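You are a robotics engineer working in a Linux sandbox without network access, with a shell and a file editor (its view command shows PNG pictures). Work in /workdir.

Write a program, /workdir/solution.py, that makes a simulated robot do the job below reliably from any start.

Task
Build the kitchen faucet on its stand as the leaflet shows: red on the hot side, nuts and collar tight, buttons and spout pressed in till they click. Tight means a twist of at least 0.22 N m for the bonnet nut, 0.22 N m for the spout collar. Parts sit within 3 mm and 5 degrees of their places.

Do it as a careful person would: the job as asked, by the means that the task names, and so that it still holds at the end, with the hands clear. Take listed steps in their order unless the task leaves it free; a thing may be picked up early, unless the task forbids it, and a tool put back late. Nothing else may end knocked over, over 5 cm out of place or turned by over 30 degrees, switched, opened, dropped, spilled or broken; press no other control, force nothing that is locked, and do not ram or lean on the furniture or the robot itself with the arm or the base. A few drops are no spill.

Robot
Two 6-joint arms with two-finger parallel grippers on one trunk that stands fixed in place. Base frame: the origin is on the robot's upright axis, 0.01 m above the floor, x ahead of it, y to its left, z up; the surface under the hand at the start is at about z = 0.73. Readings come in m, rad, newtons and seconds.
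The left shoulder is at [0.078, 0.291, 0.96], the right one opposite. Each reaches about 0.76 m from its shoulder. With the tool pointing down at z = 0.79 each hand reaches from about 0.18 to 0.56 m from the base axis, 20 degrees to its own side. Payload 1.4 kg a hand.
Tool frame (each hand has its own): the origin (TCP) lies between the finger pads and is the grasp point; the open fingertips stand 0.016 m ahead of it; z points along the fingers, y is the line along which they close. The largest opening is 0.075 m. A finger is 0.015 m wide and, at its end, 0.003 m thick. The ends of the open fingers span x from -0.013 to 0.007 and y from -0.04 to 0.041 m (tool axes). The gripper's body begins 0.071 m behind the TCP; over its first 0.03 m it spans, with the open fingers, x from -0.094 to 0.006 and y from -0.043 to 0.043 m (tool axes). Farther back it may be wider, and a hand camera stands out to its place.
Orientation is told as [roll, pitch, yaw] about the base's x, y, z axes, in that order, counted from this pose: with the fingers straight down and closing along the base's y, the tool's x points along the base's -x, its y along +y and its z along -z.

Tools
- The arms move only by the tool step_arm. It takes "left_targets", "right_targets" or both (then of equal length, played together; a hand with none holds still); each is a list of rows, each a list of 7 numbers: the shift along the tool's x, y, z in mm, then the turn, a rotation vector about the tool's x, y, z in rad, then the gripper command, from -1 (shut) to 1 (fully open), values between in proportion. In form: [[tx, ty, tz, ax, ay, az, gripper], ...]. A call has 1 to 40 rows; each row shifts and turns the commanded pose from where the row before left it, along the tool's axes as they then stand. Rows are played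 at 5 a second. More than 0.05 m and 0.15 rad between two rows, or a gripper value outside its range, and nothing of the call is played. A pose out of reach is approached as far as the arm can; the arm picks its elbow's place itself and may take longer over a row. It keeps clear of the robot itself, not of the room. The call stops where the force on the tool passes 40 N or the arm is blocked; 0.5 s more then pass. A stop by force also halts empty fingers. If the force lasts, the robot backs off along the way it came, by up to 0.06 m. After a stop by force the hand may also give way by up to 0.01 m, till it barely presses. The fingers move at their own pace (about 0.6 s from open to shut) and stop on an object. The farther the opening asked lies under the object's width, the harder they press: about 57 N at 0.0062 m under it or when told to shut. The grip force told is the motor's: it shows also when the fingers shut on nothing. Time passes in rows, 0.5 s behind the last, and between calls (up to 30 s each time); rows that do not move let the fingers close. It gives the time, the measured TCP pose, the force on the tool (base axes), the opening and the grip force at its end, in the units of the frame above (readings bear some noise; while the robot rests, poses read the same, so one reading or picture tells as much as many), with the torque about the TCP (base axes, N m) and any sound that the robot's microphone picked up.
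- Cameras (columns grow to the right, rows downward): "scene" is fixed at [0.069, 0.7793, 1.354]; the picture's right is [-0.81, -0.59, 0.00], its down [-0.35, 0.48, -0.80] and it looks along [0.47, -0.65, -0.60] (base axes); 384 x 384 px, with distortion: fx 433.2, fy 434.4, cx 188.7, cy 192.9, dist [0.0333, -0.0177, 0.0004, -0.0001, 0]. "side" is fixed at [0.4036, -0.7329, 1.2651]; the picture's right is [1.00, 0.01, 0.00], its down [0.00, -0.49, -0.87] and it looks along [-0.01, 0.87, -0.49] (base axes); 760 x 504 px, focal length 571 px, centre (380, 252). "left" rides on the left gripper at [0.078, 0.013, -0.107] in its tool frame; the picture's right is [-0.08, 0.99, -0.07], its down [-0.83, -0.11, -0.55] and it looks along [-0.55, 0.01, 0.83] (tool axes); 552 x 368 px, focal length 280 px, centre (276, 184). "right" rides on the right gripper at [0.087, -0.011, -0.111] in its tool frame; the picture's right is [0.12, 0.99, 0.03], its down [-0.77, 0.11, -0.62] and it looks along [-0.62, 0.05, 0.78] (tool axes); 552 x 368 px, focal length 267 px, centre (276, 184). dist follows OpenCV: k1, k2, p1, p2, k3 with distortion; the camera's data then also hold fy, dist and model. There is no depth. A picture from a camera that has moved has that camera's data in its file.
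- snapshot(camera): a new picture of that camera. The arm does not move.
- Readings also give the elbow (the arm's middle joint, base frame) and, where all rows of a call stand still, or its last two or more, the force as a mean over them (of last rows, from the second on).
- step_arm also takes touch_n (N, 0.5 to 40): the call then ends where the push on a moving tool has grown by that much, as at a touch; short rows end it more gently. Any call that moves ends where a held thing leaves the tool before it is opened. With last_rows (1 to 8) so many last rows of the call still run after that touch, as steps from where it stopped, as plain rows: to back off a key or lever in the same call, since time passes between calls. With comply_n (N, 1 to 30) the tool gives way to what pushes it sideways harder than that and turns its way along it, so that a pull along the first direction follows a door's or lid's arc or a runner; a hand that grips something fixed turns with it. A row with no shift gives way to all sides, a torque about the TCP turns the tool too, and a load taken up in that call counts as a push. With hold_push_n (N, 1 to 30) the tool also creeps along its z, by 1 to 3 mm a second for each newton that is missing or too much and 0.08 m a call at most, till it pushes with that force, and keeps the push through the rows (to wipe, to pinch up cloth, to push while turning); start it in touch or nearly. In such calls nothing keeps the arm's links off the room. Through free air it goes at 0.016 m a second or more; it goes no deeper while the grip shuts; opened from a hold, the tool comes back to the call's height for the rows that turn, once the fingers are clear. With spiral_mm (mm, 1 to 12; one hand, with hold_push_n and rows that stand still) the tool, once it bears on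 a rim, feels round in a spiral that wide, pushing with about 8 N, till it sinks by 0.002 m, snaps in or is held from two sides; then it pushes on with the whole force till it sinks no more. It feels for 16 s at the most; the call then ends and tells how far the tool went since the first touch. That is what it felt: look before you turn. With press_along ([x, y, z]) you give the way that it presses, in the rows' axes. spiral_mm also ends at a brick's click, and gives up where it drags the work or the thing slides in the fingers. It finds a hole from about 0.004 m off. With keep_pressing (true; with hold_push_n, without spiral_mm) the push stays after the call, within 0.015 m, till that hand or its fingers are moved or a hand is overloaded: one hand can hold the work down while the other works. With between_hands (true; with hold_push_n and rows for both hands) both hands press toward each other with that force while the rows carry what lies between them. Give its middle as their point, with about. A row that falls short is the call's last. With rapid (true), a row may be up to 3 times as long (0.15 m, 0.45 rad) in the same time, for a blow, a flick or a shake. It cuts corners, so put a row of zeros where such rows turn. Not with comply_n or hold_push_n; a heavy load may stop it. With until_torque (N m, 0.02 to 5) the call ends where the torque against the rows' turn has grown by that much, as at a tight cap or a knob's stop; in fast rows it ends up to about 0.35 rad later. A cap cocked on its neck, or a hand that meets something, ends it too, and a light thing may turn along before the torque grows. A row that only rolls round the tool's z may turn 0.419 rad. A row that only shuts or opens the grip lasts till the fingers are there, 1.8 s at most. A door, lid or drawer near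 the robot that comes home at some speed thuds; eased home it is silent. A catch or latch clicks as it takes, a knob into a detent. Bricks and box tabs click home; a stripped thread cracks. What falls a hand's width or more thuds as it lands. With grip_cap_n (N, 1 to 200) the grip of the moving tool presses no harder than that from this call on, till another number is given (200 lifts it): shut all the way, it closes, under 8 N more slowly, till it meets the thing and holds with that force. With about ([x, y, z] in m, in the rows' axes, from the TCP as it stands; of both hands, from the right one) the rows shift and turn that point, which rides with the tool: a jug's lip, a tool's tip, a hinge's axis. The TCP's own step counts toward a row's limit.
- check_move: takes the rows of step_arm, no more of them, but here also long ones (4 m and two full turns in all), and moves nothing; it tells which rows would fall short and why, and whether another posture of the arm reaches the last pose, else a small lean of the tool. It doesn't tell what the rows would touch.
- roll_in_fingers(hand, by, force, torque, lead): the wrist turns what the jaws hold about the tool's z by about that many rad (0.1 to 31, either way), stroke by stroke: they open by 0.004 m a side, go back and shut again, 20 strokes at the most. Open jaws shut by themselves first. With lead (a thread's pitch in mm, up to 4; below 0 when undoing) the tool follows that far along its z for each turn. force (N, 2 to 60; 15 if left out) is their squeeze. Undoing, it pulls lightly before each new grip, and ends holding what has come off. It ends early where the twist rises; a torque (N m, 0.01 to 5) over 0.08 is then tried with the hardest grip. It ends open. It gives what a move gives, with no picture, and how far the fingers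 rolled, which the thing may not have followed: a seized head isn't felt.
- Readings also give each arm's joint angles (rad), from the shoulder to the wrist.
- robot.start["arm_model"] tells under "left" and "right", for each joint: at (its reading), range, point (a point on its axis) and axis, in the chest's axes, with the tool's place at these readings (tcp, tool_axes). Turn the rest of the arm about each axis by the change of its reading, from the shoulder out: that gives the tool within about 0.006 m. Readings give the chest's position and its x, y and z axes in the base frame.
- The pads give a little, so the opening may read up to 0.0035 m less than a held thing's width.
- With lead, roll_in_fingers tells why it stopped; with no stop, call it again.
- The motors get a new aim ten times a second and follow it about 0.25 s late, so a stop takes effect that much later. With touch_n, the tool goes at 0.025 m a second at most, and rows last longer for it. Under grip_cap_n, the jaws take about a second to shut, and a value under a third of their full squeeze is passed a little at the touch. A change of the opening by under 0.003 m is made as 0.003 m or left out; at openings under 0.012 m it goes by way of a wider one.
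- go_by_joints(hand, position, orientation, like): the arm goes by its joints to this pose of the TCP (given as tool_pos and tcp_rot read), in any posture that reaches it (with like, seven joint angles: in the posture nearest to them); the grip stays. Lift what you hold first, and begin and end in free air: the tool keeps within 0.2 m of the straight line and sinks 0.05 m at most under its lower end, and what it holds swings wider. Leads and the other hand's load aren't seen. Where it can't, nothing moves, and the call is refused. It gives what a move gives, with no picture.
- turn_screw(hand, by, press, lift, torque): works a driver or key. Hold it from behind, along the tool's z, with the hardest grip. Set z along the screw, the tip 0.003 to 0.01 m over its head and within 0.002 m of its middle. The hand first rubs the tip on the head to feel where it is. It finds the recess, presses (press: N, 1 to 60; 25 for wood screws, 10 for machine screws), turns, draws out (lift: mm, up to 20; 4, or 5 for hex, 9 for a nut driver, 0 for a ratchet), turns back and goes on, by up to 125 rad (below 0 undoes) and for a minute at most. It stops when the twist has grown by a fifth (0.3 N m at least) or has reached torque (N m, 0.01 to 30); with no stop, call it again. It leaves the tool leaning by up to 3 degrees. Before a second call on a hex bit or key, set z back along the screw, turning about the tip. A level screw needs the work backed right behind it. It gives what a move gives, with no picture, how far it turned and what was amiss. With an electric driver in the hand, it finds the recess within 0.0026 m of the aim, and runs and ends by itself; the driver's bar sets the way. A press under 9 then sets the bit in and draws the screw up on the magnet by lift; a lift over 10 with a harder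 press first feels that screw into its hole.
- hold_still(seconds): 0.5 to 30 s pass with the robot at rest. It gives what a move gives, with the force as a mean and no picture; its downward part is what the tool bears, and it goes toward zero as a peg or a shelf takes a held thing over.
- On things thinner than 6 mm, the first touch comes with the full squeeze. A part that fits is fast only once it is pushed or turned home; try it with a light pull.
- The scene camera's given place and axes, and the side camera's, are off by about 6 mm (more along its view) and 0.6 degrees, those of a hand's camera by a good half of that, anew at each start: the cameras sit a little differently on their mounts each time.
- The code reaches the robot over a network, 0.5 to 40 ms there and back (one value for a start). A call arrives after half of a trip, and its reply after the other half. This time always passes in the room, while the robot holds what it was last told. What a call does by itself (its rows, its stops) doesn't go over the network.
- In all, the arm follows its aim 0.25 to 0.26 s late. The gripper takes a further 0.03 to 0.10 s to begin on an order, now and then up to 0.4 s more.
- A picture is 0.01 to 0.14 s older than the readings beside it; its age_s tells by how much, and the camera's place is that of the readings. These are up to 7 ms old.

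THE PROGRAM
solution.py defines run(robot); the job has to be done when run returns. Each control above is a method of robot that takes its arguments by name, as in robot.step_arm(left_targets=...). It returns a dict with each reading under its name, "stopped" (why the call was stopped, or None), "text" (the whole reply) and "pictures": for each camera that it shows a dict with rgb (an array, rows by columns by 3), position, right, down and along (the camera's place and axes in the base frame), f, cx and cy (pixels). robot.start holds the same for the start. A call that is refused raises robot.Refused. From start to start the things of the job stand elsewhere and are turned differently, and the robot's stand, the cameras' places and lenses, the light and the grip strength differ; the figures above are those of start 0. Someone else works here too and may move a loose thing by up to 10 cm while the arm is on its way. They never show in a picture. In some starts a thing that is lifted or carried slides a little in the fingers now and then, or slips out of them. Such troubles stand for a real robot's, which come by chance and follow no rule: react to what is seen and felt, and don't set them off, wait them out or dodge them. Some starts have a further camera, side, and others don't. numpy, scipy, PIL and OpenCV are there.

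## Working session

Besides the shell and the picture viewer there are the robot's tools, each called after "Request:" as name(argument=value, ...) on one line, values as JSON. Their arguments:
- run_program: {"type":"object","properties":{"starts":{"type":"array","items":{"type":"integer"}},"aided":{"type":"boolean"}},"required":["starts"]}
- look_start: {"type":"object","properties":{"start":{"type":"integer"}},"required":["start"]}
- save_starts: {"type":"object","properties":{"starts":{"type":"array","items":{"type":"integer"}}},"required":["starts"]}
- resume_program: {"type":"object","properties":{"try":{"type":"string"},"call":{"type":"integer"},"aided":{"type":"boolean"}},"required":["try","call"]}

Start 0 reads:
time: 0.0
left_tool_pos: [0.2897, 0.1641, 0.9902]
left_tcp_rot: [-0.01, 0.009, -0.006]
left_wrist_force: [0.3, 0.2, -0.1]
left_ft_torque: [0.01, 0.0, 0.01]
left_width: 0.075
left_finger_force: 0.1
left_joint angles: [0.454, 0.131, 0.0, 1.648, 1.367, 1.557, 0.449]
left_elbow: [0.1091, 0.2761, 1.2221]
right_tool_pos: [0.2564, -0.0851, 0.9913]
right_tcp_rot: [0.012, 0.009, 0.016]
right_wrist_force: [-0.2, -0.6, -0.4]
right_ft_torque: [-0.04, 0.04, 0.01]
right_width: 0.075
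right_finger_force: 0.0
right_joint angles: [0.723, 0.192, 0.0, 1.571, 1.377, 1.555, 0.707]
right_elbow: [0.1132, -0.2531, 1.219]
chest position: [0.0001, -0.0001, 0.96]
chest axes: [[1.0, 0.0, 0.0], [0.0, 1.0, 0.0], [0.0, 0.0, 1.0]]
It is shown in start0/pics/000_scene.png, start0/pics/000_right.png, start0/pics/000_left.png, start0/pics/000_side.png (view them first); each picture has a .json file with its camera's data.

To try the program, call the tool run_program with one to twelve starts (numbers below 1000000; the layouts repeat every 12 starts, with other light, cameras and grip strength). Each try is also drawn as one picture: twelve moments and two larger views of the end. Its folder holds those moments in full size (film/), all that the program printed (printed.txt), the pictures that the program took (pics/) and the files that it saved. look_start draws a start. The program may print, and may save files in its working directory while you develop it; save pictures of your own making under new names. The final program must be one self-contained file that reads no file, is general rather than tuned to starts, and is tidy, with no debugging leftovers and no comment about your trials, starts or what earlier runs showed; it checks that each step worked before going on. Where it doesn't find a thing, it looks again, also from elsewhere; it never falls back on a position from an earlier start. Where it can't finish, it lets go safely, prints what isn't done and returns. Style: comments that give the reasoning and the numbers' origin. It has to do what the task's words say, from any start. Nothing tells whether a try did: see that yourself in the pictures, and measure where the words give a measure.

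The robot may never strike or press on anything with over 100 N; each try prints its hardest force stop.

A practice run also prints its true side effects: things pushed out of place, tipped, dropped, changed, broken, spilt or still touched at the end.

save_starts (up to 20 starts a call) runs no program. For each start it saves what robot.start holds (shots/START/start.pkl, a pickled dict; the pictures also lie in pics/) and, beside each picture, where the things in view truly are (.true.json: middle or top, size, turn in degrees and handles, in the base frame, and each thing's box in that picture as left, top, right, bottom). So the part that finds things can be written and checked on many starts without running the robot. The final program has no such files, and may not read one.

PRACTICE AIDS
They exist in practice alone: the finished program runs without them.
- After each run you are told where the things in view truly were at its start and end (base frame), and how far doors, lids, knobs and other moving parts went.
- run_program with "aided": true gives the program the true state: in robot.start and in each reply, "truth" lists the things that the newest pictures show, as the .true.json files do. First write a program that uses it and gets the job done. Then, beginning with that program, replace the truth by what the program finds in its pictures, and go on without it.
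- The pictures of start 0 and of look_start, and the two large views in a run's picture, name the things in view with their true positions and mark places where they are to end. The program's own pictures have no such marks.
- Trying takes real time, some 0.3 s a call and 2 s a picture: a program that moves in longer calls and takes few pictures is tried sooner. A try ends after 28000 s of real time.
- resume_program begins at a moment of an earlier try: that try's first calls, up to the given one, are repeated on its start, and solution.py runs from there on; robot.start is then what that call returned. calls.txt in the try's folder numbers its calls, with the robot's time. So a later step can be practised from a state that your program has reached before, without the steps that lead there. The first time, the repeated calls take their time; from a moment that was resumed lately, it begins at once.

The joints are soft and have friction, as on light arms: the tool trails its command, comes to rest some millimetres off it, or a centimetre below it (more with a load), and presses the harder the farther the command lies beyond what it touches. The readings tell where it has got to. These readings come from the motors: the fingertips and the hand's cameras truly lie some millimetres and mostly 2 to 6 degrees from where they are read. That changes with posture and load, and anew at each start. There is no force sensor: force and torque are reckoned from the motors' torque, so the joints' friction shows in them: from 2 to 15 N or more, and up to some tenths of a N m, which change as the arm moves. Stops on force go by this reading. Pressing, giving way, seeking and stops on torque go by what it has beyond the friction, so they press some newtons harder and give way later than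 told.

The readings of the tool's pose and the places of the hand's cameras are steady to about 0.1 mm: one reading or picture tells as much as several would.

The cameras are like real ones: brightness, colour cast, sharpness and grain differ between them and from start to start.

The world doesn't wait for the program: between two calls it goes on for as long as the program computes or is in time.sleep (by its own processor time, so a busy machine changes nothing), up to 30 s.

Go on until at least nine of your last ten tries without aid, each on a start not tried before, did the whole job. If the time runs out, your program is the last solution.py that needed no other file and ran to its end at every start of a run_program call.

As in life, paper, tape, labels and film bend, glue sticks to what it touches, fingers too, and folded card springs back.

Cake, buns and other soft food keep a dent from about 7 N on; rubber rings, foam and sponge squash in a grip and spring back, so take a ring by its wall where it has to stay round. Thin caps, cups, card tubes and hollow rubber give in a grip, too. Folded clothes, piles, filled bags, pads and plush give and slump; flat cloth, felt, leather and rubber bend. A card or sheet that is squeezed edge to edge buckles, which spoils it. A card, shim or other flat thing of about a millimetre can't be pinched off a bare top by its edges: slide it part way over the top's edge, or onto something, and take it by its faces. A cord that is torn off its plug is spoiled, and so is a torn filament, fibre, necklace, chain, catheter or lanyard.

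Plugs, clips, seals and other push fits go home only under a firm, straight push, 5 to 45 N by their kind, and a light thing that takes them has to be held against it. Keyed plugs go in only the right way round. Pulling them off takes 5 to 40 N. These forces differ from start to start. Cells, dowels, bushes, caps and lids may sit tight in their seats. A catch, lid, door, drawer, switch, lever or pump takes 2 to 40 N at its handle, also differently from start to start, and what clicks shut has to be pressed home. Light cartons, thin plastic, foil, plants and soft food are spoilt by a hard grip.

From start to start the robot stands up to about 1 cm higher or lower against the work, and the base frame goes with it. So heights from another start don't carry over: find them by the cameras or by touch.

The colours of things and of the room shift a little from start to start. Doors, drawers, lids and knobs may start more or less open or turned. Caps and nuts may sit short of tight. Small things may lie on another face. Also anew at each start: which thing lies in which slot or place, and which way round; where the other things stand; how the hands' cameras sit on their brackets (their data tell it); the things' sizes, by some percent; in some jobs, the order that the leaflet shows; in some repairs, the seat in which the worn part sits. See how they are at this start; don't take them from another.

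```bash
cd /workdir; ls -laR . | head -50; for f in start0/pics/*.json; do echo $f; cat $f; echo; done; nproc; python3 -V
```

```text
.:
total 16
drwxr-xr-x  4 agent agent 4096 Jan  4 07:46 .
drwxr-xr-x 22 root  root  4096 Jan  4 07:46 ..
drwxr-xr-x  2 agent agent 4096 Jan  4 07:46 pics
drwxr-xr-x  3 agent agent 4096 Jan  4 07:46 start0

./pics:
total 8
drwxr-xr-x 2 agent agent 4096 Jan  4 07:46 .
drwxr-xr-x 4 agent agent 4096 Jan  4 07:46 ..

./start0:
total 12
drwxr-xr-x 3 agent agent 4096 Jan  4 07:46 .
drwxr-xr-x 4 agent agent 4096 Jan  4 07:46 ..
drwxr-xr-x 2 agent agent 4096 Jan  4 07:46 pics

./start0/pics:
total 1316
drwxr-xr-x 2 agent agent   4096 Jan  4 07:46 .
drwxr-xr-x 3 agent agent   4096 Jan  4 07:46 ..
-rw-r--r-- 1 agent agent    198 Jan  1  1970 000_left.json
-rw-r--r-- 1 agent agent 249142 Jan  1  1970 000_left.png
-rw-r--r-- 1 agent agent    194 Jan  1  1970 000_right.json
-rw-r--r-- 1 agent agent 274862 Jan  1  1970 000_right.png
-rw-r--r-- 1 agent agent    276 Jan  1  1970 000_scene.json
-rw-r--r-- 1 agent agent 231650 Jan  1  1970 000_scene.png
-rw-r--r-- 1 agent agent    194 Jan  1  1970 000_side.json
-rw-r--r-- 1 agent agent 560084 Jan  1  1970 000_side.png
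start0/pics/000_left.json
{"position": [0.2135, 0.1781, 1.0991], "right": [0.0905, 0.9943, 0.0557], "down": [0.8341, -0.1063, 0.5412], "along": [0.5442, -0.0025, -0.839], "f": 280.4, "cx": 276.0, "cy": 184.0, "age_s": 0.056}
start0/pics/000_right.json
{"position": [0.171, -0.0979, 1.102], "right": [-0.133, 0.991, -0.013], "down": [0.7767, 0.1124, 0.6198], "along": [0.6157, 0.0723, -0.7846], "f": 267.4, "cx": 276.0, "cy": 184.0, "age_s": 0.04}
start0/pics/000_scene.json
{"position": [0.069, 0.7793, 1.354], "right": [-0.8066, -0.5911, 0.0], "down": [-0.3536, 0.4825, -0.8013], "along": [0.4737, -0.6464, -0.5982], "f": 433.2, "cx": 188.7, "cy": 192.9, "fy": 434.4, "dist": [0.0333, -0.0177, 0.0004, -0.0001, 0], "model": "radial", "age_s": 0.038}
start0/pics/000_side.json
{"position": [0.4036, -0.7329, 1.2651], "right": [1.0, 0.0062, 0.0], "down": [0.003, -0.4886, -0.8725], "along": [-0.0054, 0.8725, -0.4886], "f": 570.8, "cx": 380.0, "cy": 252.0, "age_s": 0.028}
2
Python 3.13.15
```

View /workdir/start0/pics/000_scene.png

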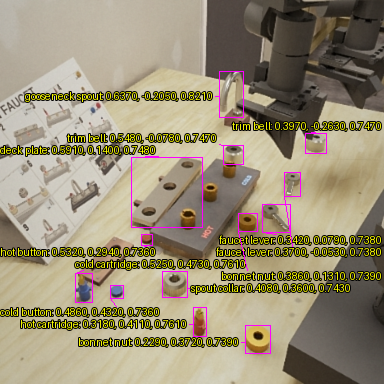

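View /workdir/start0/pics/000_right.png

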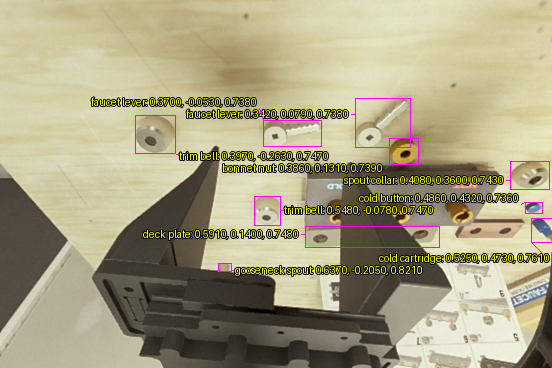

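View /workdir/start0/pics/000_left.png

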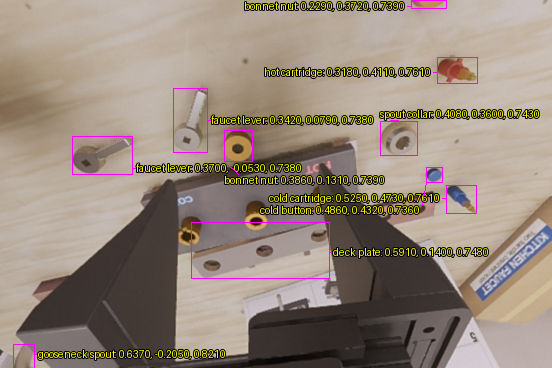

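View /workdir/start0/pics/000_side.png

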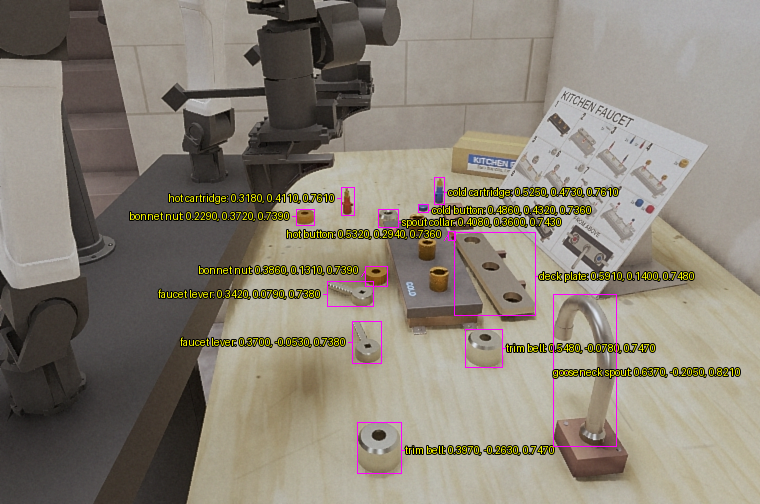

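Request:
save_starts(starts=[0,1,2,3,4,5,6,7,8,9,10,11])

```text
shots/0: start.pkl, pics/000_scene.true.json, pics/000_right.true.json, pics/000_left.true.json, pics/000_side.true.json
shots/1: start.pkl, pics/000_scene.true.json, pics/000_right.true.json, pics/000_left.true.json, pics/000_side.true.json
shots/2: start.pkl, pics/000_scene.true.json, pics/000_right.true.json, pics/000_left.true.json, pics/000_side.true.json
shots/3: start.pkl, pics/000_scene.true.json, pics/000_right.true.json, pics/000_left.true.json, pics/000_side.true.json
shots/4: start.pkl, pics/000_scene.true.json, pics/000_right.true.json, pics/000_left.true.json, pics/000_side.true.json
shots/5: start.pkl, pics/000_scene.true.json, pics/000_right.true.json, pics/000_left.true.json, pics/000_side.true.json
shots/6: start.pkl, pics/000_scene.true.json, pics/000_right.true.json, pics/000_left.true.json, pics/000_side.true.json
shots/7: start.pkl, pics/000_scene.true.json, pics/000_right.true.json, pics/000_left.true.json, pics/000_side.true.json
shots/8: start.pkl, pics/000_scene.true.json, pics/000_right.true.json, pics/000_left.true.json, pics/000_side.true.json
shots/9: start.pkl, pics/000_scene.true.json, pics/000_right.true.json, pics/000_left.true.json, pics/000_side.true.json
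shots/10: start.pkl, pics/000_scene.true.json, pics/000_right.true.json, pics/000_left.true.json, pics/000_side.true.json
shots/11: start.pkl, pics/000_scene.true.json, pics/000_right.true.json, pics/000_left.true.json, pics/000_side.true.json
```

```bash
cd /workdir; ls -la shots/0 shots/0/pics; cat shots/0/pics/000_side.true.json; python3 -c "
import pickle
s=pickle.load(open('shots/0/start.pkl','rb'))
for k,v in s.items():
    if k=='pictures':
        for c,p in v.items(): print(c,{a:(b if a!='rgb' else b.shape) for a,b in p.items()})
    else: print(k,v)
"; pip list 2>/dev/null; free -g; which gcc g++ cc
```

```text
shots/0:
total 2764
drwxr-xr-x  3 agent agent    4096 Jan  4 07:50 .
drwxr-xr-x 14 agent agent    4096 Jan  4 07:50 ..
drwxr-xr-x  2 agent agent    4096 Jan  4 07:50 pics
-rw-r--r--  1 agent agent 2815438 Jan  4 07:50 start.pkl

shots/0/pics:
total 1296
drwxr-xr-x 2 agent agent   4096 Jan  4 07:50 .
drwxr-xr-x 3 agent agent   4096 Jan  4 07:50 ..
-rw-r--r-- 1 agent agent    198 Jan  1  1970 000_left.json
-rw-r--r-- 1 agent agent 235177 Jan  1  1970 000_left.png
-rw-r--r-- 1 agent agent   2173 Jan  1  1970 000_left.true.json
-rw-r--r-- 1 agent agent    194 Jan  1  1970 000_right.json
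-rw-r--r-- 1 agent agent 264495 Jan  1  1970 000_right.png
-rw-r--r-- 1 agent agent   2182 Jan  1  1970 000_right.true.json
-rw-r--r-- 1 agent agent    276 Jan  1  1970 000_scene.json
-rw-r--r-- 1 agent agent 213310 Jan  1  1970 000_scene.png
-rw-r--r-- 1 agent agent   2267 Jan  1  1970 000_scene.true.json
-rw-r--r-- 1 agent agent    194 Jan  1  1970 000_side.json
-rw-r--r-- 1 agent agent 564640 Jan  1  1970 000_side.png
-rw-r--r-- 1 agent agent   2270 Jan  1  1970 000_side.true.json
{"time_s": 0.0, "things": [{"name": "deck plate", "centre": [0.591, 0.14, 0.748], "size": [0.261, 0.058, 0.012], "yaw": -79.0, "tilt": 0, "foot_top_z": [0.742, 0.754], "box": [454, 232, 535, 315]}, {"name": "hot cartridge", "centre": [0.318, 0.411, 0.761], "size": [0.02, 0.029, 0.061], "yaw": 73.0, "tilt": 0, "foot_top_z": [0.73, 0.791], "box": [341, 187, 354, 215]}, {"name": "trim bell", "centre": [0.548, -0.078, 0.747], "size": [0.051, 0.051, 0.033], "yaw": -118.0, "tilt": 0, "foot_top_z": [0.73, 0.763], "box": [465, 329, 502, 367]}, {"name": "faucet lever", "centre": [0.342, 0.079, 0.738], "size": [0.089, 0.038, 0.016], "yaw": 149.0, "tilt": 0, "foot_top_z": [0.73, 0.746], "box": [327, 281, 373, 306]}, {"name": "cold cartridge", "centre": [0.525, 0.473, 0.761], "size": [0.02, 0.029, 0.061], "yaw": -48.0, "tilt": 0, "foot_top_z": [0.73, 0.791], "box": [434, 177, 444, 204]}, {"name": "trim bell", "centre": [0.397, -0.263, 0.747], "size": [0.051, 0.051, 0.033], "yaw": 13.0, "tilt": 0, "foot_top_z": [0.73, 0.763], "box": [357, 422, 401, 473]}, {"name": "faucet lever", "centre": [0.37, -0.053, 0.738], "size": [0.089, 0.038, 0.016], "yaw": 108.0, "tilt": 0, "foot_top_z": [0.73, 0.746], "box": [352, 321, 381, 363]}, {"name": "bonnet nut", "centre": [0.229, 0.372, 0.739], "size": [0.038, 0.038, 0.018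], "yaw": -168.0, "tilt": 0, "foot_top_z": [0.73, 0.748], "box": [296, 209, 314, 225]}, {"name": "hot button", "centre": [0.532, 0.294, 0.736], "size": [0.022, 0.022, 0.011], "yaw": -15.0, "tilt": 0, "foot_top_z": [0.73, 0.741], "box": [448, 231, 455, 240]}, {"name": "bonnet nut", "centre": [0.386, 0.131, 0.739], "size": [0.038, 0.038, 0.018], "yaw": -21.0, "tilt": 0, "foot_top_z": [0.73, 0.748], "box": [365, 266, 387, 286]}, {"name": "cold button", "centre": [0.486, 0.432, 0.736], "size": [0.022, 0.022, 0.011], "yaw": -110.0, "tilt": 0, "foot_top_z": [0.73, 0.741], "box": [418, 204, 428, 212]}, {"name": "spout collar", "centre": [0.408, 0.36, 0.743], "size": [0.042, 0.042, 0.026], "yaw": -81.0, "tilt": 0, "foot_top_z": [0.73, 0.756], "box": [378, 209, 398, 227]}, {"name": "gooseneck spout", "centre": [0.637, -0.205, 0.821], "size": [0.028, 0.135, 0.178], "yaw": -173.0, "tilt": 1, "foot_top_z": [0.731, 0.911], "box": [553, 294, 616, 446]}]}stopped None
text time: 0.0
left_tool_pos: [0.2897, 0.1641, 0.9902]
left_tcp_rot: [-0.01, 0.009, -0.006]
left_wrist_force: [0.3, 0.2, -0.1]
left_ft_torque: [0.01, 0.0, 0.01]
left_width: 0.075
left_finger_force: 0.1
left_joint angles: [0.454, 0.131, 0.0, 1.648, 1.367, 1.557, 0.449]
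left_elbow: [0.1091, 0.2761, 1.2221]
right_tool_pos: [0.2564, -0.0851, 0.9913]
right_tcp_rot: [0.012, 0.009, 0.016]
right_wrist_force: [-0.2, -0.6, -0.4]
right_ft_torque: [-0.04, 0.04, 0.01]
right_width: 0.075
right_finger_force: 0.0
right_joint angles: [0.723, 0.192, 0.0, 1.571, 1.377, 1.555, 0.707]
right_elbow: [0.1132, -0.2531, 1.219]
chest position: [0.0001, -0.0001, 0.96]
chest axes: [[1.0, 0.0, 0.0], [0.0, 1.0, 0.0], [0.0, 0.0, 1.0]]
time 0.0
left_tool_pos [0.2897, 0.1641, 0.9902]
left_tcp_rot [-0.01, 0.009, -0.006]
left_wrist_force [0.3, 0.2, -0.1]
left_ft_torque [0.01, 0.0, 0.01]
left_width 0.075
left_finger_force 0.1
left_joint angles [0.454, 0.131, 0.0, 1.648, 1.367, 1.557, 0.449]
left_elbow [0.1091, 0.2761, 1.2221]
right_tool_pos [0.2564, -0.0851, 0.9913]
right_tcp_rot [0.012, 0.009, 0.016]
right_wrist_force [-0.2, -0.6, -0.4]
right_ft_torque [-0.04, 0.04, 0.01]
right_width 0.075
right_finger_force 0.0
right_joint angles [0.723, 0.192, 0.0, 1.571, 1.377, 1.555, 0.707]
right_elbow [0.1132, -0.2531, 1.219]
chest position [0.0001, -0.0001, 0.96]
chest axes [[1.0, 0.0, 0.0], [0.0, 1.0, 0.0], [0.0, 0.0, 1.0]]
scene {'position': array([0.069 , 0.7793, 1.354 ]), 'right': array([-0.8066, -0.5911,  0.    ]), 'down': array([-0.3536,  0.4825, -0.8013]), 'along': array([ 0.4737, -0.6464, -0.5982]), 'f': 433.2, 'cx': 188.7, 'cy': 192.9, 'fy': 434.4, 'dist': array([ 0.0333, -0.0177,  0.0004, -0.0001,  0.    ]), 'model': 'radial', 'age_s': 0.038, 'rgb': (384, 384, 3)}
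right {'position': array([ 0.171 , -0.0979,  1.102 ]), 'right': array([-0.133,  0.991, -0.013]), 'down': array([0.7767, 0.1124, 0.6198]), 'along': array([ 0.6157,  0.0723, -0.7846]), 'f': 267.4, 'cx': 276.0, 'cy': 184.0, 'age_s': 0.04, 'rgb': (368, 552, 3)}
left {'position': array([0.2135, 0.1781, 1.0991]), 'right': array([0.0905, 0.9943, 0.0557]), 'down': array([ 0.8341, -0.1063,  0.5412]), 'along': array([ 0.5442, -0.0025, -0.839 ]), 'f': 280.4, 'cx': 276.0, 'cy': 184.0, 'age_s': 0.056, 'rgb': (368, 552, 3)}
side {'position': array([ 0.4036, -0.7329,  1.2651]), 'right': array([1.    , 0.0062, 0.    ]), 'down': array([ 0.003 , -0.4886, -0.8725]), 'along': array([-0.0054,  0.8725, -0.4886]), 'f': 570.8, 'cx': 380.0, 'cy': 252.0, 'age_s': 0.028, 'rgb': (504, 760, 3)}
arm_model {'left': {'at': [0.45431, 0.13038, 0.0, 1.64742, 1.36607, 1.55736, 0.44838], 'range': [[-2.58309, 3.01942], [-1.53589, 2.05949], [0.0, 0.0], [0.03491, 3.05433], [-1.53589, 1.53589], [0.03491, 3.10669], [-2.05949, 2.05949]], 'point': [[0.06, 0.3, -0.0409], [0.078, 0.2912, 0.0], [0.078, 0.2912, 0.0], [0.1088, 0.2761, 0.2618], [0.3354, 0.1655, 0.2701], [0.3707, 0.1483, 0.196], [0.3349, 0.1652, 0.1608]], 'axis': [[0.0, 0.0, -1.0], [0.4388, 0.8986, 0.0], [0.0, 0.0, 0.0], [0.4388, 0.8986, 0.0], [0.4388, 0.8986, 0.0], [0.8986, -0.4388, -0.0025], [0.0082, 0.011, 0.9999]], 'slides': [False, False, False, False, False, False, False], 'tcp': [0.2898, 0.164, 0.0302], 'tool_axes': [[-1.0, 0.0059, 0.0081], [0.0058, 0.9999, -0.0111], [-0.0082, -0.011, -0.9999]]}, 'right': {'at': [0.72274, 0.19234, 0.0, 1.57097, 1.37672, 1.55491, 0.70721], 'range': [[-2.58309, 3.01942], [-1.53589, 2.05949], [0.0, 0.0], [0.03491, 3.05433], [-1.53589, 1.53589], [0.03491, 3.10669], [-2.05949, 2.05949]], 'point': [[0.06, -0.3, -0.0409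], [0.075, -0.2868, 0.0], [0.075, -0.2868, 0.0], [0.1128, -0.2534, 0.2591], [0.3018, -0.0867, 0.2711], [0.3315, -0.0605, 0.1972], [0.3016, -0.0862, 0.1618]], 'axis': [[0.0, 0.0, 1.0], [-0.6614, 0.75, 0.0], [0.0, 0.0, 0.0], [-0.6614, 0.75, 0.0], [-0.6614, 0.75, 0.0], [-0.75, -0.6614, -0.0015], [-0.0094, 0.0129, -0.9999]], 'slides': [False, False, False, False, False, False, False], 'tcp': [0.2564, -0.0852, 0.0313], 'tool_axes': [[-0.9998, -0.0155, 0.0092], [-0.0154, 0.9998, 0.013], [-0.0094, 0.0129, -0.9999]]}}
               total        used        free      shared  buff/cache   available
Mem:               3           0           3           0           0           3
Swap:              0           0           0which: no gcc in (/usr/local/sbin:/usr/local/bin:/usr/sbin:/usr/bin:/sbin:/bin)
which: no g++ in (/usr/local/sbin:/usr/local/bin:/usr/sbin:/usr/bin:/sbin:/bin)
which: no cc in (/usr/local/sbin:/usr/local/bin:/usr/sbin:/usr/bin:/sbin:/bin)
```

```bash
cd /workdir; python3 -c "
import cv2,numpy,scipy,PIL;print(cv2.__version__,numpy.__version__,scipy.__version__,PIL.__version__)
import pkgutil;print([m.name for m in pkgutil.iter_modules() if 'site-packages' in str(m.module_finder)])
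"
mkdir -p tools v
cat > tools/mont.py <<'E'
import sys,cv2,numpy as np
def mont(ims,cols,scale=1,interp=cv2.INTER_CUBIC):
    ims=[cv2.resize(i,None,fx=scale,fy=scale,interpolation=interp if scale>=1 else cv2.INTER_AREA) for i in ims]
    h=max(i.shape[0] for i in ims);w=max(i.shape[1] for i in ims)
    rows=(len(ims)+cols-1)//cols
    o=np.zeros((rows*h,cols*w,3),np.uint8)
    for k,i in enumerate(ims):
        if i.ndim==2:i=np.dstack([i]*3)
        o[k//cols*h:k//cols*h+i.shape[0],k%cols*w:k%cols*w+i.shape[1]]=i
    return o
if __name__=='__main__':
    out,cols,scale=sys.argv[1],int(sys.argv[2]),float(sys.argv[3])
    cv2.imwrite(out,mont([cv2.imread(f) for f in sys.argv[4:]],cols,scale))
E
python3 tools/mont.py v/a.png 4 1.25 shots/{0..11}/pics/000_scene.png
python3 tools/mont.py v/b.png 3 0.85 shots/{0..11}/pics/000_side.png
python3 - <<'E'
import json
for s in range(12):
    d={}
    for c in ['scene','side','left','right']:
        for t in json.load(open(f'shots/{s}/pics/000_{c}.true.json'))['things']:
            d[(t['name'],tuple(t['centre']))]=t
    print(s)
    for k in sorted(d): t=d[k]; print('  ',t['name'],t['centre'],t['size'],t['yaw'],t['tilt'],t['foot_top_z'])
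E
```

```text
4.12.0 2.3.5 1.16.1 12.3.0
['OpenGL', 'PIL', 'absl', 'etils', 'fsspec', 'glfw', 'importlib_resources', 'mujoco', 'numpy', 'scipy', 'typing_extensions', 'zipp']
0
   bonnet nut [0.229, 0.372, 0.739] [0.038, 0.038, 0.018] -168.0 0 [0.73, 0.748]
   bonnet nut [0.386, 0.131, 0.739] [0.038, 0.038, 0.018] -21.0 0 [0.73, 0.748]
   cold button [0.486, 0.432, 0.736] [0.022, 0.022, 0.011] -110.0 0 [0.73, 0.741]
   cold cartridge [0.525, 0.473, 0.761] [0.02, 0.029, 0.061] -48.0 0 [0.73, 0.791]
   deck plate [0.591, 0.14, 0.748] [0.261, 0.058, 0.012] -79.0 0 [0.742, 0.754]
   faucet lever [0.342, 0.079, 0.738] [0.089, 0.038, 0.016] 149.0 0 [0.73, 0.746]
   faucet lever [0.37, -0.053, 0.738] [0.089, 0.038, 0.016] 108.0 0 [0.73, 0.746]
   gooseneck spout [0.637, -0.205, 0.821] [0.028, 0.135, 0.178] -173.0 1 [0.731, 0.911]
   hot button [0.532, 0.294, 0.736] [0.022, 0.022, 0.011] -15.0 0 [0.73, 0.741]
   hot cartridge [0.318, 0.411, 0.761] [0.02, 0.029, 0.061] 73.0 0 [0.73, 0.791]
   spout collar [0.408, 0.36, 0.743] [0.042, 0.042, 0.026] -81.0 0 [0.73, 0.756]
   trim bell [0.397, -0.263, 0.747] [0.051, 0.051, 0.033] 13.0 0 [0.73, 0.763]
   trim bell [0.548, -0.078, 0.747] [0.051, 0.051, 0.033] -118.0 0 [0.73, 0.763]
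1
   bonnet nut [0.5, 0.318, 0.743] [0.038, 0.038, 0.018] 116.0 0 [0.734, 0.752]
   bonnet nut [0.697, 0.403, 0.743] [0.038, 0.038, 0.018] 101.0 0 [0.734, 0.752]
   cold button [0.447, 0.291, 0.74] [0.022, 0.022, 0.011] -150.0 0 [0.734, 0.745]
   cold cartridge [0.384, 0.283, 0.765] [0.02, 0.029, 0.061] -174.0 0 [0.734, 0.795]
   deck plate [0.61, 0.041, 0.752] [0.262, 0.058, 0.012] -86.0 0 [0.746, 0.758]
   faucet lever [0.35, 0.061, 0.742] [0.089, 0.038, 0.016] 110.0 0 [0.734, 0.75]
   faucet lever [0.658, -0.171, 0.742] [0.089, 0.038, 0.016] -84.0 0 [0.734, 0.75]
   gooseneck spout [0.571, -0.304, 0.825] [0.028, 0.136, 0.178] 175.0 1 [0.735, 0.916]
   hot button [0.474, 0.266, 0.74] [0.022, 0.022, 0.011] 54.0 0 [0.734, 0.745]
   hot cartridge [0.429, 0.2, 0.765] [0.02, 0.029, 0.061] -2.0 0 [0.734, 0.795]
   spout collar [0.39, -0.174, 0.747] [0.042, 0.042, 0.026] -42.0 0 [0.734, 0.76]
   trim bell [0.409, 0.427, 0.751] [0.051, 0.051, 0.033] 92.0 0 [0.734, 0.767]
   trim bell [0.438, -0.297, 0.751] [0.051, 0.051, 0.033] 77.0 0 [0.734, 0.767]
2
   bonnet nut [0.227, 0.193, 0.748] [0.036, 0.036, 0.017] 27.0 0 [0.74, 0.757]
   bonnet nut [0.405, 0.403, 0.748] [0.036, 0.036, 0.017] -30.0 0 [0.74, 0.757]
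   cold button [0.581, 0.462, 0.745] [0.021, 0.021, 0.01] -129.0 0 [0.74, 0.75]
   cold cartridge [0.475, 0.51, 0.768] [0.019, 0.027, 0.057] -83.0 0 [0.74, 0.797]
   deck plate [0.565, 0.183, 0.757] [0.247, 0.055, 0.011] -97.0 0 [0.752, 0.763]
   faucet lever [0.333, 0.168, 0.747] [0.084, 0.036, 0.015] -34.0 0 [0.74, 0.755]
   faucet lever [0.723, -0.144, 0.747] [0.084, 0.036, 0.015] -44.0 0 [0.74, 0.755]
   gooseneck spout [0.594, -0.168, 0.826] [0.026, 0.128, 0.168] -175.0 1 [0.741, 0.911]
   hot button [0.5, 0.36, 0.745] [0.021, 0.021, 0.01] 147.0 0 [0.74, 0.75]
   hot cartridge [0.387, 0.553, 0.768] [0.019, 0.027, 0.057] 133.0 0 [0.74, 0.797]
   spout collar [0.304, 0.454, 0.752] [0.04, 0.04, 0.025] 69.0 0 [0.74, 0.764]
   trim bell [0.464, -0.018, 0.755] [0.048, 0.048, 0.031] -14.0 0 [0.74, 0.771]
   trim bell [0.497, -0.162, 0.755] [0.048, 0.048, 0.031] -3.0 0 [0.74, 0.771]
3
   bonnet nut [0.286, 0.497, 0.743] [0.038, 0.038, 0.018] 91.0 0 [0.734, 0.752]
   bonnet nut [0.343, 0.565, 0.743] [0.038, 0.038, 0.018] 118.0 0 [0.734, 0.752]
   cold button [0.461, 0.381, 0.74] [0.022, 0.022, 0.011] 54.0 0 [0.734, 0.745]
   cold cartridge [0.431, 0.639, 0.765] [0.02, 0.029, 0.061] 96.0 0 [0.734, 0.795]
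   deck plate [0.531, 0.289, 0.752] [0.262, 0.058, 0.012] -90.0 0 [0.746, 0.759]
   faucet lever [0.314, 0.079, 0.742] [0.089, 0.038, 0.016] -91.0 0 [0.734, 0.751]
   faucet lever [0.415, 0.039, 0.742] [0.089, 0.038, 0.016] 138.0 0 [0.734, 0.751]
   gooseneck spout [0.581, -0.045, 0.826] [0.028, 0.136, 0.178] -170.0 1 [0.736, 0.916]
   hot button [0.369, 0.495, 0.74] [0.022, 0.022, 0.011] -111.0 0 [0.734, 0.745]
   hot cartridge [0.607, 0.372, 0.765] [0.02, 0.029, 0.061] 170.0 0 [0.734, 0.795]
   spout collar [0.513, 0.659, 0.747] [0.042, 0.042, 0.026] -130.0 0 [0.734, 0.76]
   trim bell [0.441, -0.047, 0.751] [0.051, 0.051, 0.033] 40.0 0 [0.734, 0.767]
   trim bell [0.672, 0.034, 0.751] [0.051, 0.051, 0.033] 127.0 0 [0.734, 0.767]
4
   bonnet nut [0.447, 0.35, 0.741] [0.037, 0.037, 0.018] -83.0 0 [0.732, 0.75]
   bonnet nut [0.621, 0.46, 0.741] [0.037, 0.037, 0.018] -140.0 0 [0.732, 0.75]
   cold button [0.48, 0.312, 0.738] [0.022, 0.022, 0.011] -136.0 0 [0.732, 0.743]
   cold cartridge [0.562, 0.261, 0.762] [0.02, 0.028, 0.06] 89.0 0 [0.732, 0.792]
   deck plate [0.623, 0.098, 0.75] [0.257, 0.057, 0.012] -107.0 0 [0.744, 0.756]
   faucet lever [0.294, 0.017, 0.74] [0.087, 0.037, 0.016] 177.0 0 [0.732, 0.748]
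   faucet lever [0.498, -0.174, 0.74] [0.087, 0.037, 0.016] -60.0 0 [0.732, 0.748]
   gooseneck spout [0.56, -0.291, 0.822] [0.027, 0.133, 0.175] 173.0 1 [0.733, 0.91]
   hot button [0.37, 0.202, 0.738] [0.022, 0.022, 0.011] -95.0 0 [0.732, 0.743]
   hot cartridge [0.253, 0.221, 0.762] [0.02, 0.028, 0.06] 6.0 0 [0.732, 0.792]
   spout collar [0.431, -0.313, 0.745] [0.042, 0.042, 0.025] -71.0 0 [0.732, 0.758]
   trim bell [0.364, 0.141, 0.748] [0.05, 0.05, 0.032] -31.0 0 [0.732, 0.765]
   trim bell [0.444, 0.501, 0.748] [0.05, 0.05, 0.032] -165.0 0 [0.732, 0.765]
5
   bonnet nut [0.267, 0.275, 0.739] [0.037, 0.037, 0.018] 157.0 0 [0.73, 0.748]
   bonnet nut [0.569, 0.621, 0.739] [0.037, 0.037, 0.018] -117.0 0 [0.73, 0.748]
   cold button [0.574, 0.392, 0.736] [0.021, 0.021, 0.011] 157.0 0 [0.73, 0.741]
   cold cartridge [0.398, 0.418, 0.76] [0.019, 0.028, 0.059] 41.0 0 [0.73, 0.79]
   deck plate [0.585, 0.202, 0.748] [0.255, 0.057, 0.012] -88.0 0 [0.742, 0.754]
   faucet lever [0.428, -0.22, 0.738] [0.087, 0.037, 0.016] -53.0 0 [0.73, 0.746]
   faucet lever [0.62, 0.006, 0.738] [0.087, 0.037, 0.016] -154.0 0 [0.73, 0.746]
   gooseneck spout [0.614, -0.142, 0.819] [0.027, 0.132, 0.174] -172.0 1 [0.731, 0.907]
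   hot button [0.301, 0.469, 0.736] [0.021, 0.021, 0.011] 69.0 0 [0.73, 0.741]
   hot cartridge [0.334, 0.574, 0.76] [0.019, 0.028, 0.059] -163.0 0 [0.73, 0.79]
   spout collar [0.374, -0.045, 0.743] [0.041, 0.041, 0.025] 125.0 0 [0.73, 0.756]
   trim bell [0.206, 0.402, 0.746] [0.05, 0.05, 0.032] 113.0 0 [0.73, 0.762]
   trim bell [0.348, 0.175, 0.746] [0.05, 0.05, 0.032] 37.0 0 [0.73, 0.762]
6
   bonnet nut [0.355, 0.338, 0.741] [0.035, 0.035, 0.017] 152.0 0 [0.733, 0.749]
   bonnet nut [0.506, 0.349, 0.741] [0.035, 0.035, 0.017] 167.0 0 [0.733, 0.749]
   cold button [0.277, 0.36, 0.738] [0.021, 0.021, 0.01] -150.0 0 [0.733, 0.743]
   cold cartridge [0.353, 0.611, 0.761] [0.019, 0.027, 0.057] 47.0 0 [0.733, 0.79]
   deck plate [0.603, 0.185, 0.75] [0.245, 0.054, 0.011] -83.0 0 [0.745, 0.756]
   faucet lever [0.447, -0.288, 0.74] [0.083, 0.036, 0.015] -91.0 0 [0.733, 0.748]
   faucet lever [0.527, -0.088, 0.74] [0.083, 0.036, 0.015] 110.0 0 [0.733, 0.748]
   gooseneck spout [0.573, -0.187, 0.818] [0.026, 0.127, 0.167] 176.0 1 [0.734, 0.903]
   hot button [0.554, 0.126, 0.738] [0.021, 0.021, 0.01] 56.0 0 [0.733, 0.743]
   hot cartridge [0.498, 0.54, 0.761] [0.019, 0.027, 0.057] -74.0 0 [0.733, 0.79]
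   spout collar [0.627, 0.562, 0.745] [0.04, 0.04, 0.024] -63.0 0 [0.733, 0.757]
   trim bell [0.409, 0.004, 0.748] [0.048, 0.048, 0.031] 49.0 0 [0.733, 0.764]
   trim bell [0.593, -0.006, 0.748] [0.048, 0.048, 0.031] -61.0 0 [0.733, 0.764]
7
   bonnet nut [0.408, 0.391, 0.739] [0.038, 0.038, 0.018] -39.0 0 [0.73, 0.748]
   bonnet nut [0.507, 0.425, 0.739] [0.038, 0.038, 0.018] 148.0 0 [0.73, 0.748]
   cold button [0.677, 0.365, 0.736] [0.022, 0.022, 0.011] 146.0 0 [0.73, 0.741]
   cold cartridge [0.417, 0.324, 0.761] [0.02, 0.028, 0.061] -42.0 0 [0.73, 0.791]
   deck plate [0.642, 0.163, 0.748] [0.261, 0.058, 0.012] -106.0 0 [0.742, 0.754]
   faucet lever [0.427, 0.136, 0.738] [0.089, 0.038, 0.016] -99.0 0 [0.73, 0.746]
   faucet lever [0.484, -0.065, 0.738] [0.089, 0.038, 0.016] -160.0 0 [0.73, 0.746]
   gooseneck spout [0.603, -0.183, 0.821] [0.028, 0.135, 0.177] 176.0 1 [0.731, 0.911]
   hot button [0.537, 0.506, 0.736] [0.022, 0.022, 0.011] 69.0 0 [0.73, 0.741]
   hot cartridge [0.305, 0.312, 0.761] [0.02, 0.028, 0.061] 32.0 0 [0.73, 0.791]
   spout collar [0.362, 0.2, 0.743] [0.042, 0.042, 0.026] 5.0 0 [0.73, 0.756]
   trim bell [0.403, -0.267, 0.747] [0.051, 0.051, 0.033] -63.0 0 [0.73, 0.763]
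   trim bell [0.713, -0.057, 0.747] [0.051, 0.051, 0.033] -67.0 0 [0.73, 0.763]
8
   bonnet nut [0.311, 0.699, 0.753] [0.036, 0.036, 0.017] -118.0 0 [0.744, 0.762]
   cold button [0.229, 0.833, 0.75] [0.021, 0.021, 0.011] 116.0 0 [0.744, 0.755]
   cold cartridge [0.155, 0.626, 0.774] [0.019, 0.028, 0.059] -124.0 0 [0.744, 0.803]
   deck plate [0.418, 0.55, 0.762] [0.252, 0.056, 0.012] -60.0 0 [0.756, 0.768]
   faucet lever [0.305, 0.164, 0.752] [0.086, 0.037, 0.015] 13.0 0 [0.744, 0.76]
   faucet lever [0.556, 0.408, 0.752] [0.086, 0.037, 0.015] 160.0 0 [0.744, 0.76]
   gooseneck spout [0.651, 0.297, 0.832] [0.027, 0.13, 0.172] -136.0 1 [0.745, 0.919]
   hot button [0.188, 0.464, 0.75] [0.021, 0.021, 0.011] 114.0 0 [0.744, 0.755]
   hot cartridge [0.098, 0.682, 0.774] [0.019, 0.028, 0.059] -141.0 0 [0.744, 0.803]
   spout collar [0.024, 0.731, 0.757] [0.041, 0.041, 0.025] -98.0 0 [0.744, 0.769]
   trim bell [0.497, 0.3, 0.76] [0.049, 0.049, 0.032] 97.0 0 [0.744, 0.776]
   trim bell [0.757, 0.3, 0.76] [0.049, 0.049, 0.032] 14.0 0 [0.744, 0.776]
9
   bonnet nut [0.287, 0.276, 0.746] [0.035, 0.035, 0.017] -135.0 0 [0.737, 0.754]
   bonnet nut [0.657, 0.495, 0.746] [0.035, 0.035, 0.017] 137.0 0 [0.737, 0.754]
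   cold button [0.439, 0.441, 0.743] [0.021, 0.021, 0.01] -74.0 0 [0.737, 0.748]
   cold cartridge [0.512, 0.357, 0.766] [0.019, 0.027, 0.057] 135.0 0 [0.737, 0.795]
   deck plate [0.568, 0.212, 0.755] [0.247, 0.055, 0.011] -68.0 0 [0.749, 0.761]
   faucet lever [0.293, 0.062, 0.745] [0.084, 0.036, 0.015] 148.0 0 [0.737, 0.753]
   faucet lever [0.355, -0.13, 0.745] [0.084, 0.036, 0.015] 175.0 0 [0.737, 0.753]
   gooseneck spout [0.621, -0.147, 0.824] [0.026, 0.128, 0.168] -171.0 1 [0.738, 0.909]
   hot button [0.359, 0.283, 0.743] [0.021, 0.021, 0.01] -88.0 0 [0.737, 0.748]
   hot cartridge [0.351, 0.159, 0.766] [0.019, 0.027, 0.057] -27.0 0 [0.737, 0.795]
   spout collar [0.384, 0.38, 0.75] [0.04, 0.04, 0.024] -108.0 0 [0.737, 0.762]
   trim bell [0.505, -0.02, 0.753] [0.048, 0.048, 0.031] 15.0 0 [0.737, 0.769]
   trim bell [0.668, -0.101, 0.753] [0.048, 0.048, 0.031] -179.0 0 [0.737, 0.769]
10
   bonnet nut [0.521, 0.344, 0.741] [0.036, 0.036, 0.017] -127.0 0 [0.732, 0.749]
   bonnet nut [0.714, 0.395, 0.741] [0.036, 0.036, 0.017] -109.0 0 [0.732, 0.749]
   cold button [0.364, 0.206, 0.737] [0.021, 0.021, 0.01] 79.0 0 [0.732, 0.742]
   cold cartridge [0.613, 0.445, 0.761] [0.019, 0.027, 0.058] 157.0 0 [0.732, 0.79]
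   deck plate [0.626, 0.062, 0.75] [0.25, 0.055, 0.011] -87.0 0 [0.744, 0.755]
   faucet lever [0.322, -0.231, 0.74] [0.085, 0.036, 0.015] -171.0 0 [0.732, 0.747]
   faucet lever [0.337, -0.09, 0.74] [0.085, 0.036, 0.015] 119.0 0 [0.732, 0.747]
   gooseneck spout [0.518, -0.299, 0.819] [0.027, 0.129, 0.17] 167.0 1 [0.733, 0.905]
   hot button [0.574, 0.145, 0.737] [0.021, 0.021, 0.01] 8.0 0 [0.732, 0.742]
   hot cartridge [0.388, 0.062, 0.761] [0.019, 0.027, 0.058] 49.0 0 [0.732, 0.79]
   spout collar [0.508, 0.492, 0.744] [0.04, 0.04, 0.025] -73.0 0 [0.732, 0.757]
   trim bell [0.466, -0.175, 0.748] [0.049, 0.049, 0.031] -134.0 0 [0.732, 0.763]
   trim bell [0.568, -0.417, 0.748] [0.049, 0.049, 0.031] 80.0 0 [0.732, 0.763]
11
   bonnet nut [0.467, 0.632, 0.742] [0.036, 0.036, 0.017] 49.0 0 [0.734, 0.751]
   bonnet nut [0.483, 0.546, 0.742] [0.036, 0.036, 0.017] 44.0 0 [0.734, 0.751]
   cold button [0.635, 0.53, 0.739] [0.021, 0.021, 0.011] 125.0 0 [0.734, 0.744]
   cold cartridge [0.304, 0.286, 0.763] [0.019, 0.028, 0.059] -144.0 0 [0.734, 0.793]
   deck plate [0.593, 0.295, 0.751] [0.253, 0.056, 0.012] -97.0 0 [0.746, 0.757]
   faucet lever [0.356, -0.002, 0.741] [0.086, 0.037, 0.015] -149.0 0 [0.734, 0.749]
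   faucet lever [0.605, 0.091, 0.741] [0.086, 0.037, 0.015] -147.0 0 [0.734, 0.749]
   gooseneck spout [0.61, -0.094, 0.822] [0.027, 0.131, 0.172] -176.0 1 [0.735, 0.909]
   hot button [0.354, 0.387, 0.739] [0.021, 0.021, 0.011] 9.0 0 [0.734, 0.744]
   hot cartridge [0.532, 0.381, 0.763] [0.019, 0.028, 0.059] -81.0 0 [0.734, 0.793]
   spout collar [0.431, 0.487, 0.746] [0.041, 0.041, 0.025] -3.0 0 [0.734, 0.759]
   trim bell [0.356, -0.093, 0.75] [0.049, 0.049, 0.032] -153.0 0 [0.734, 0.766]
   trim bell [0.481, -0.211, 0.75] [0.049, 0.049, 0.032] -178.0 0 [0.734, 0.766]
```

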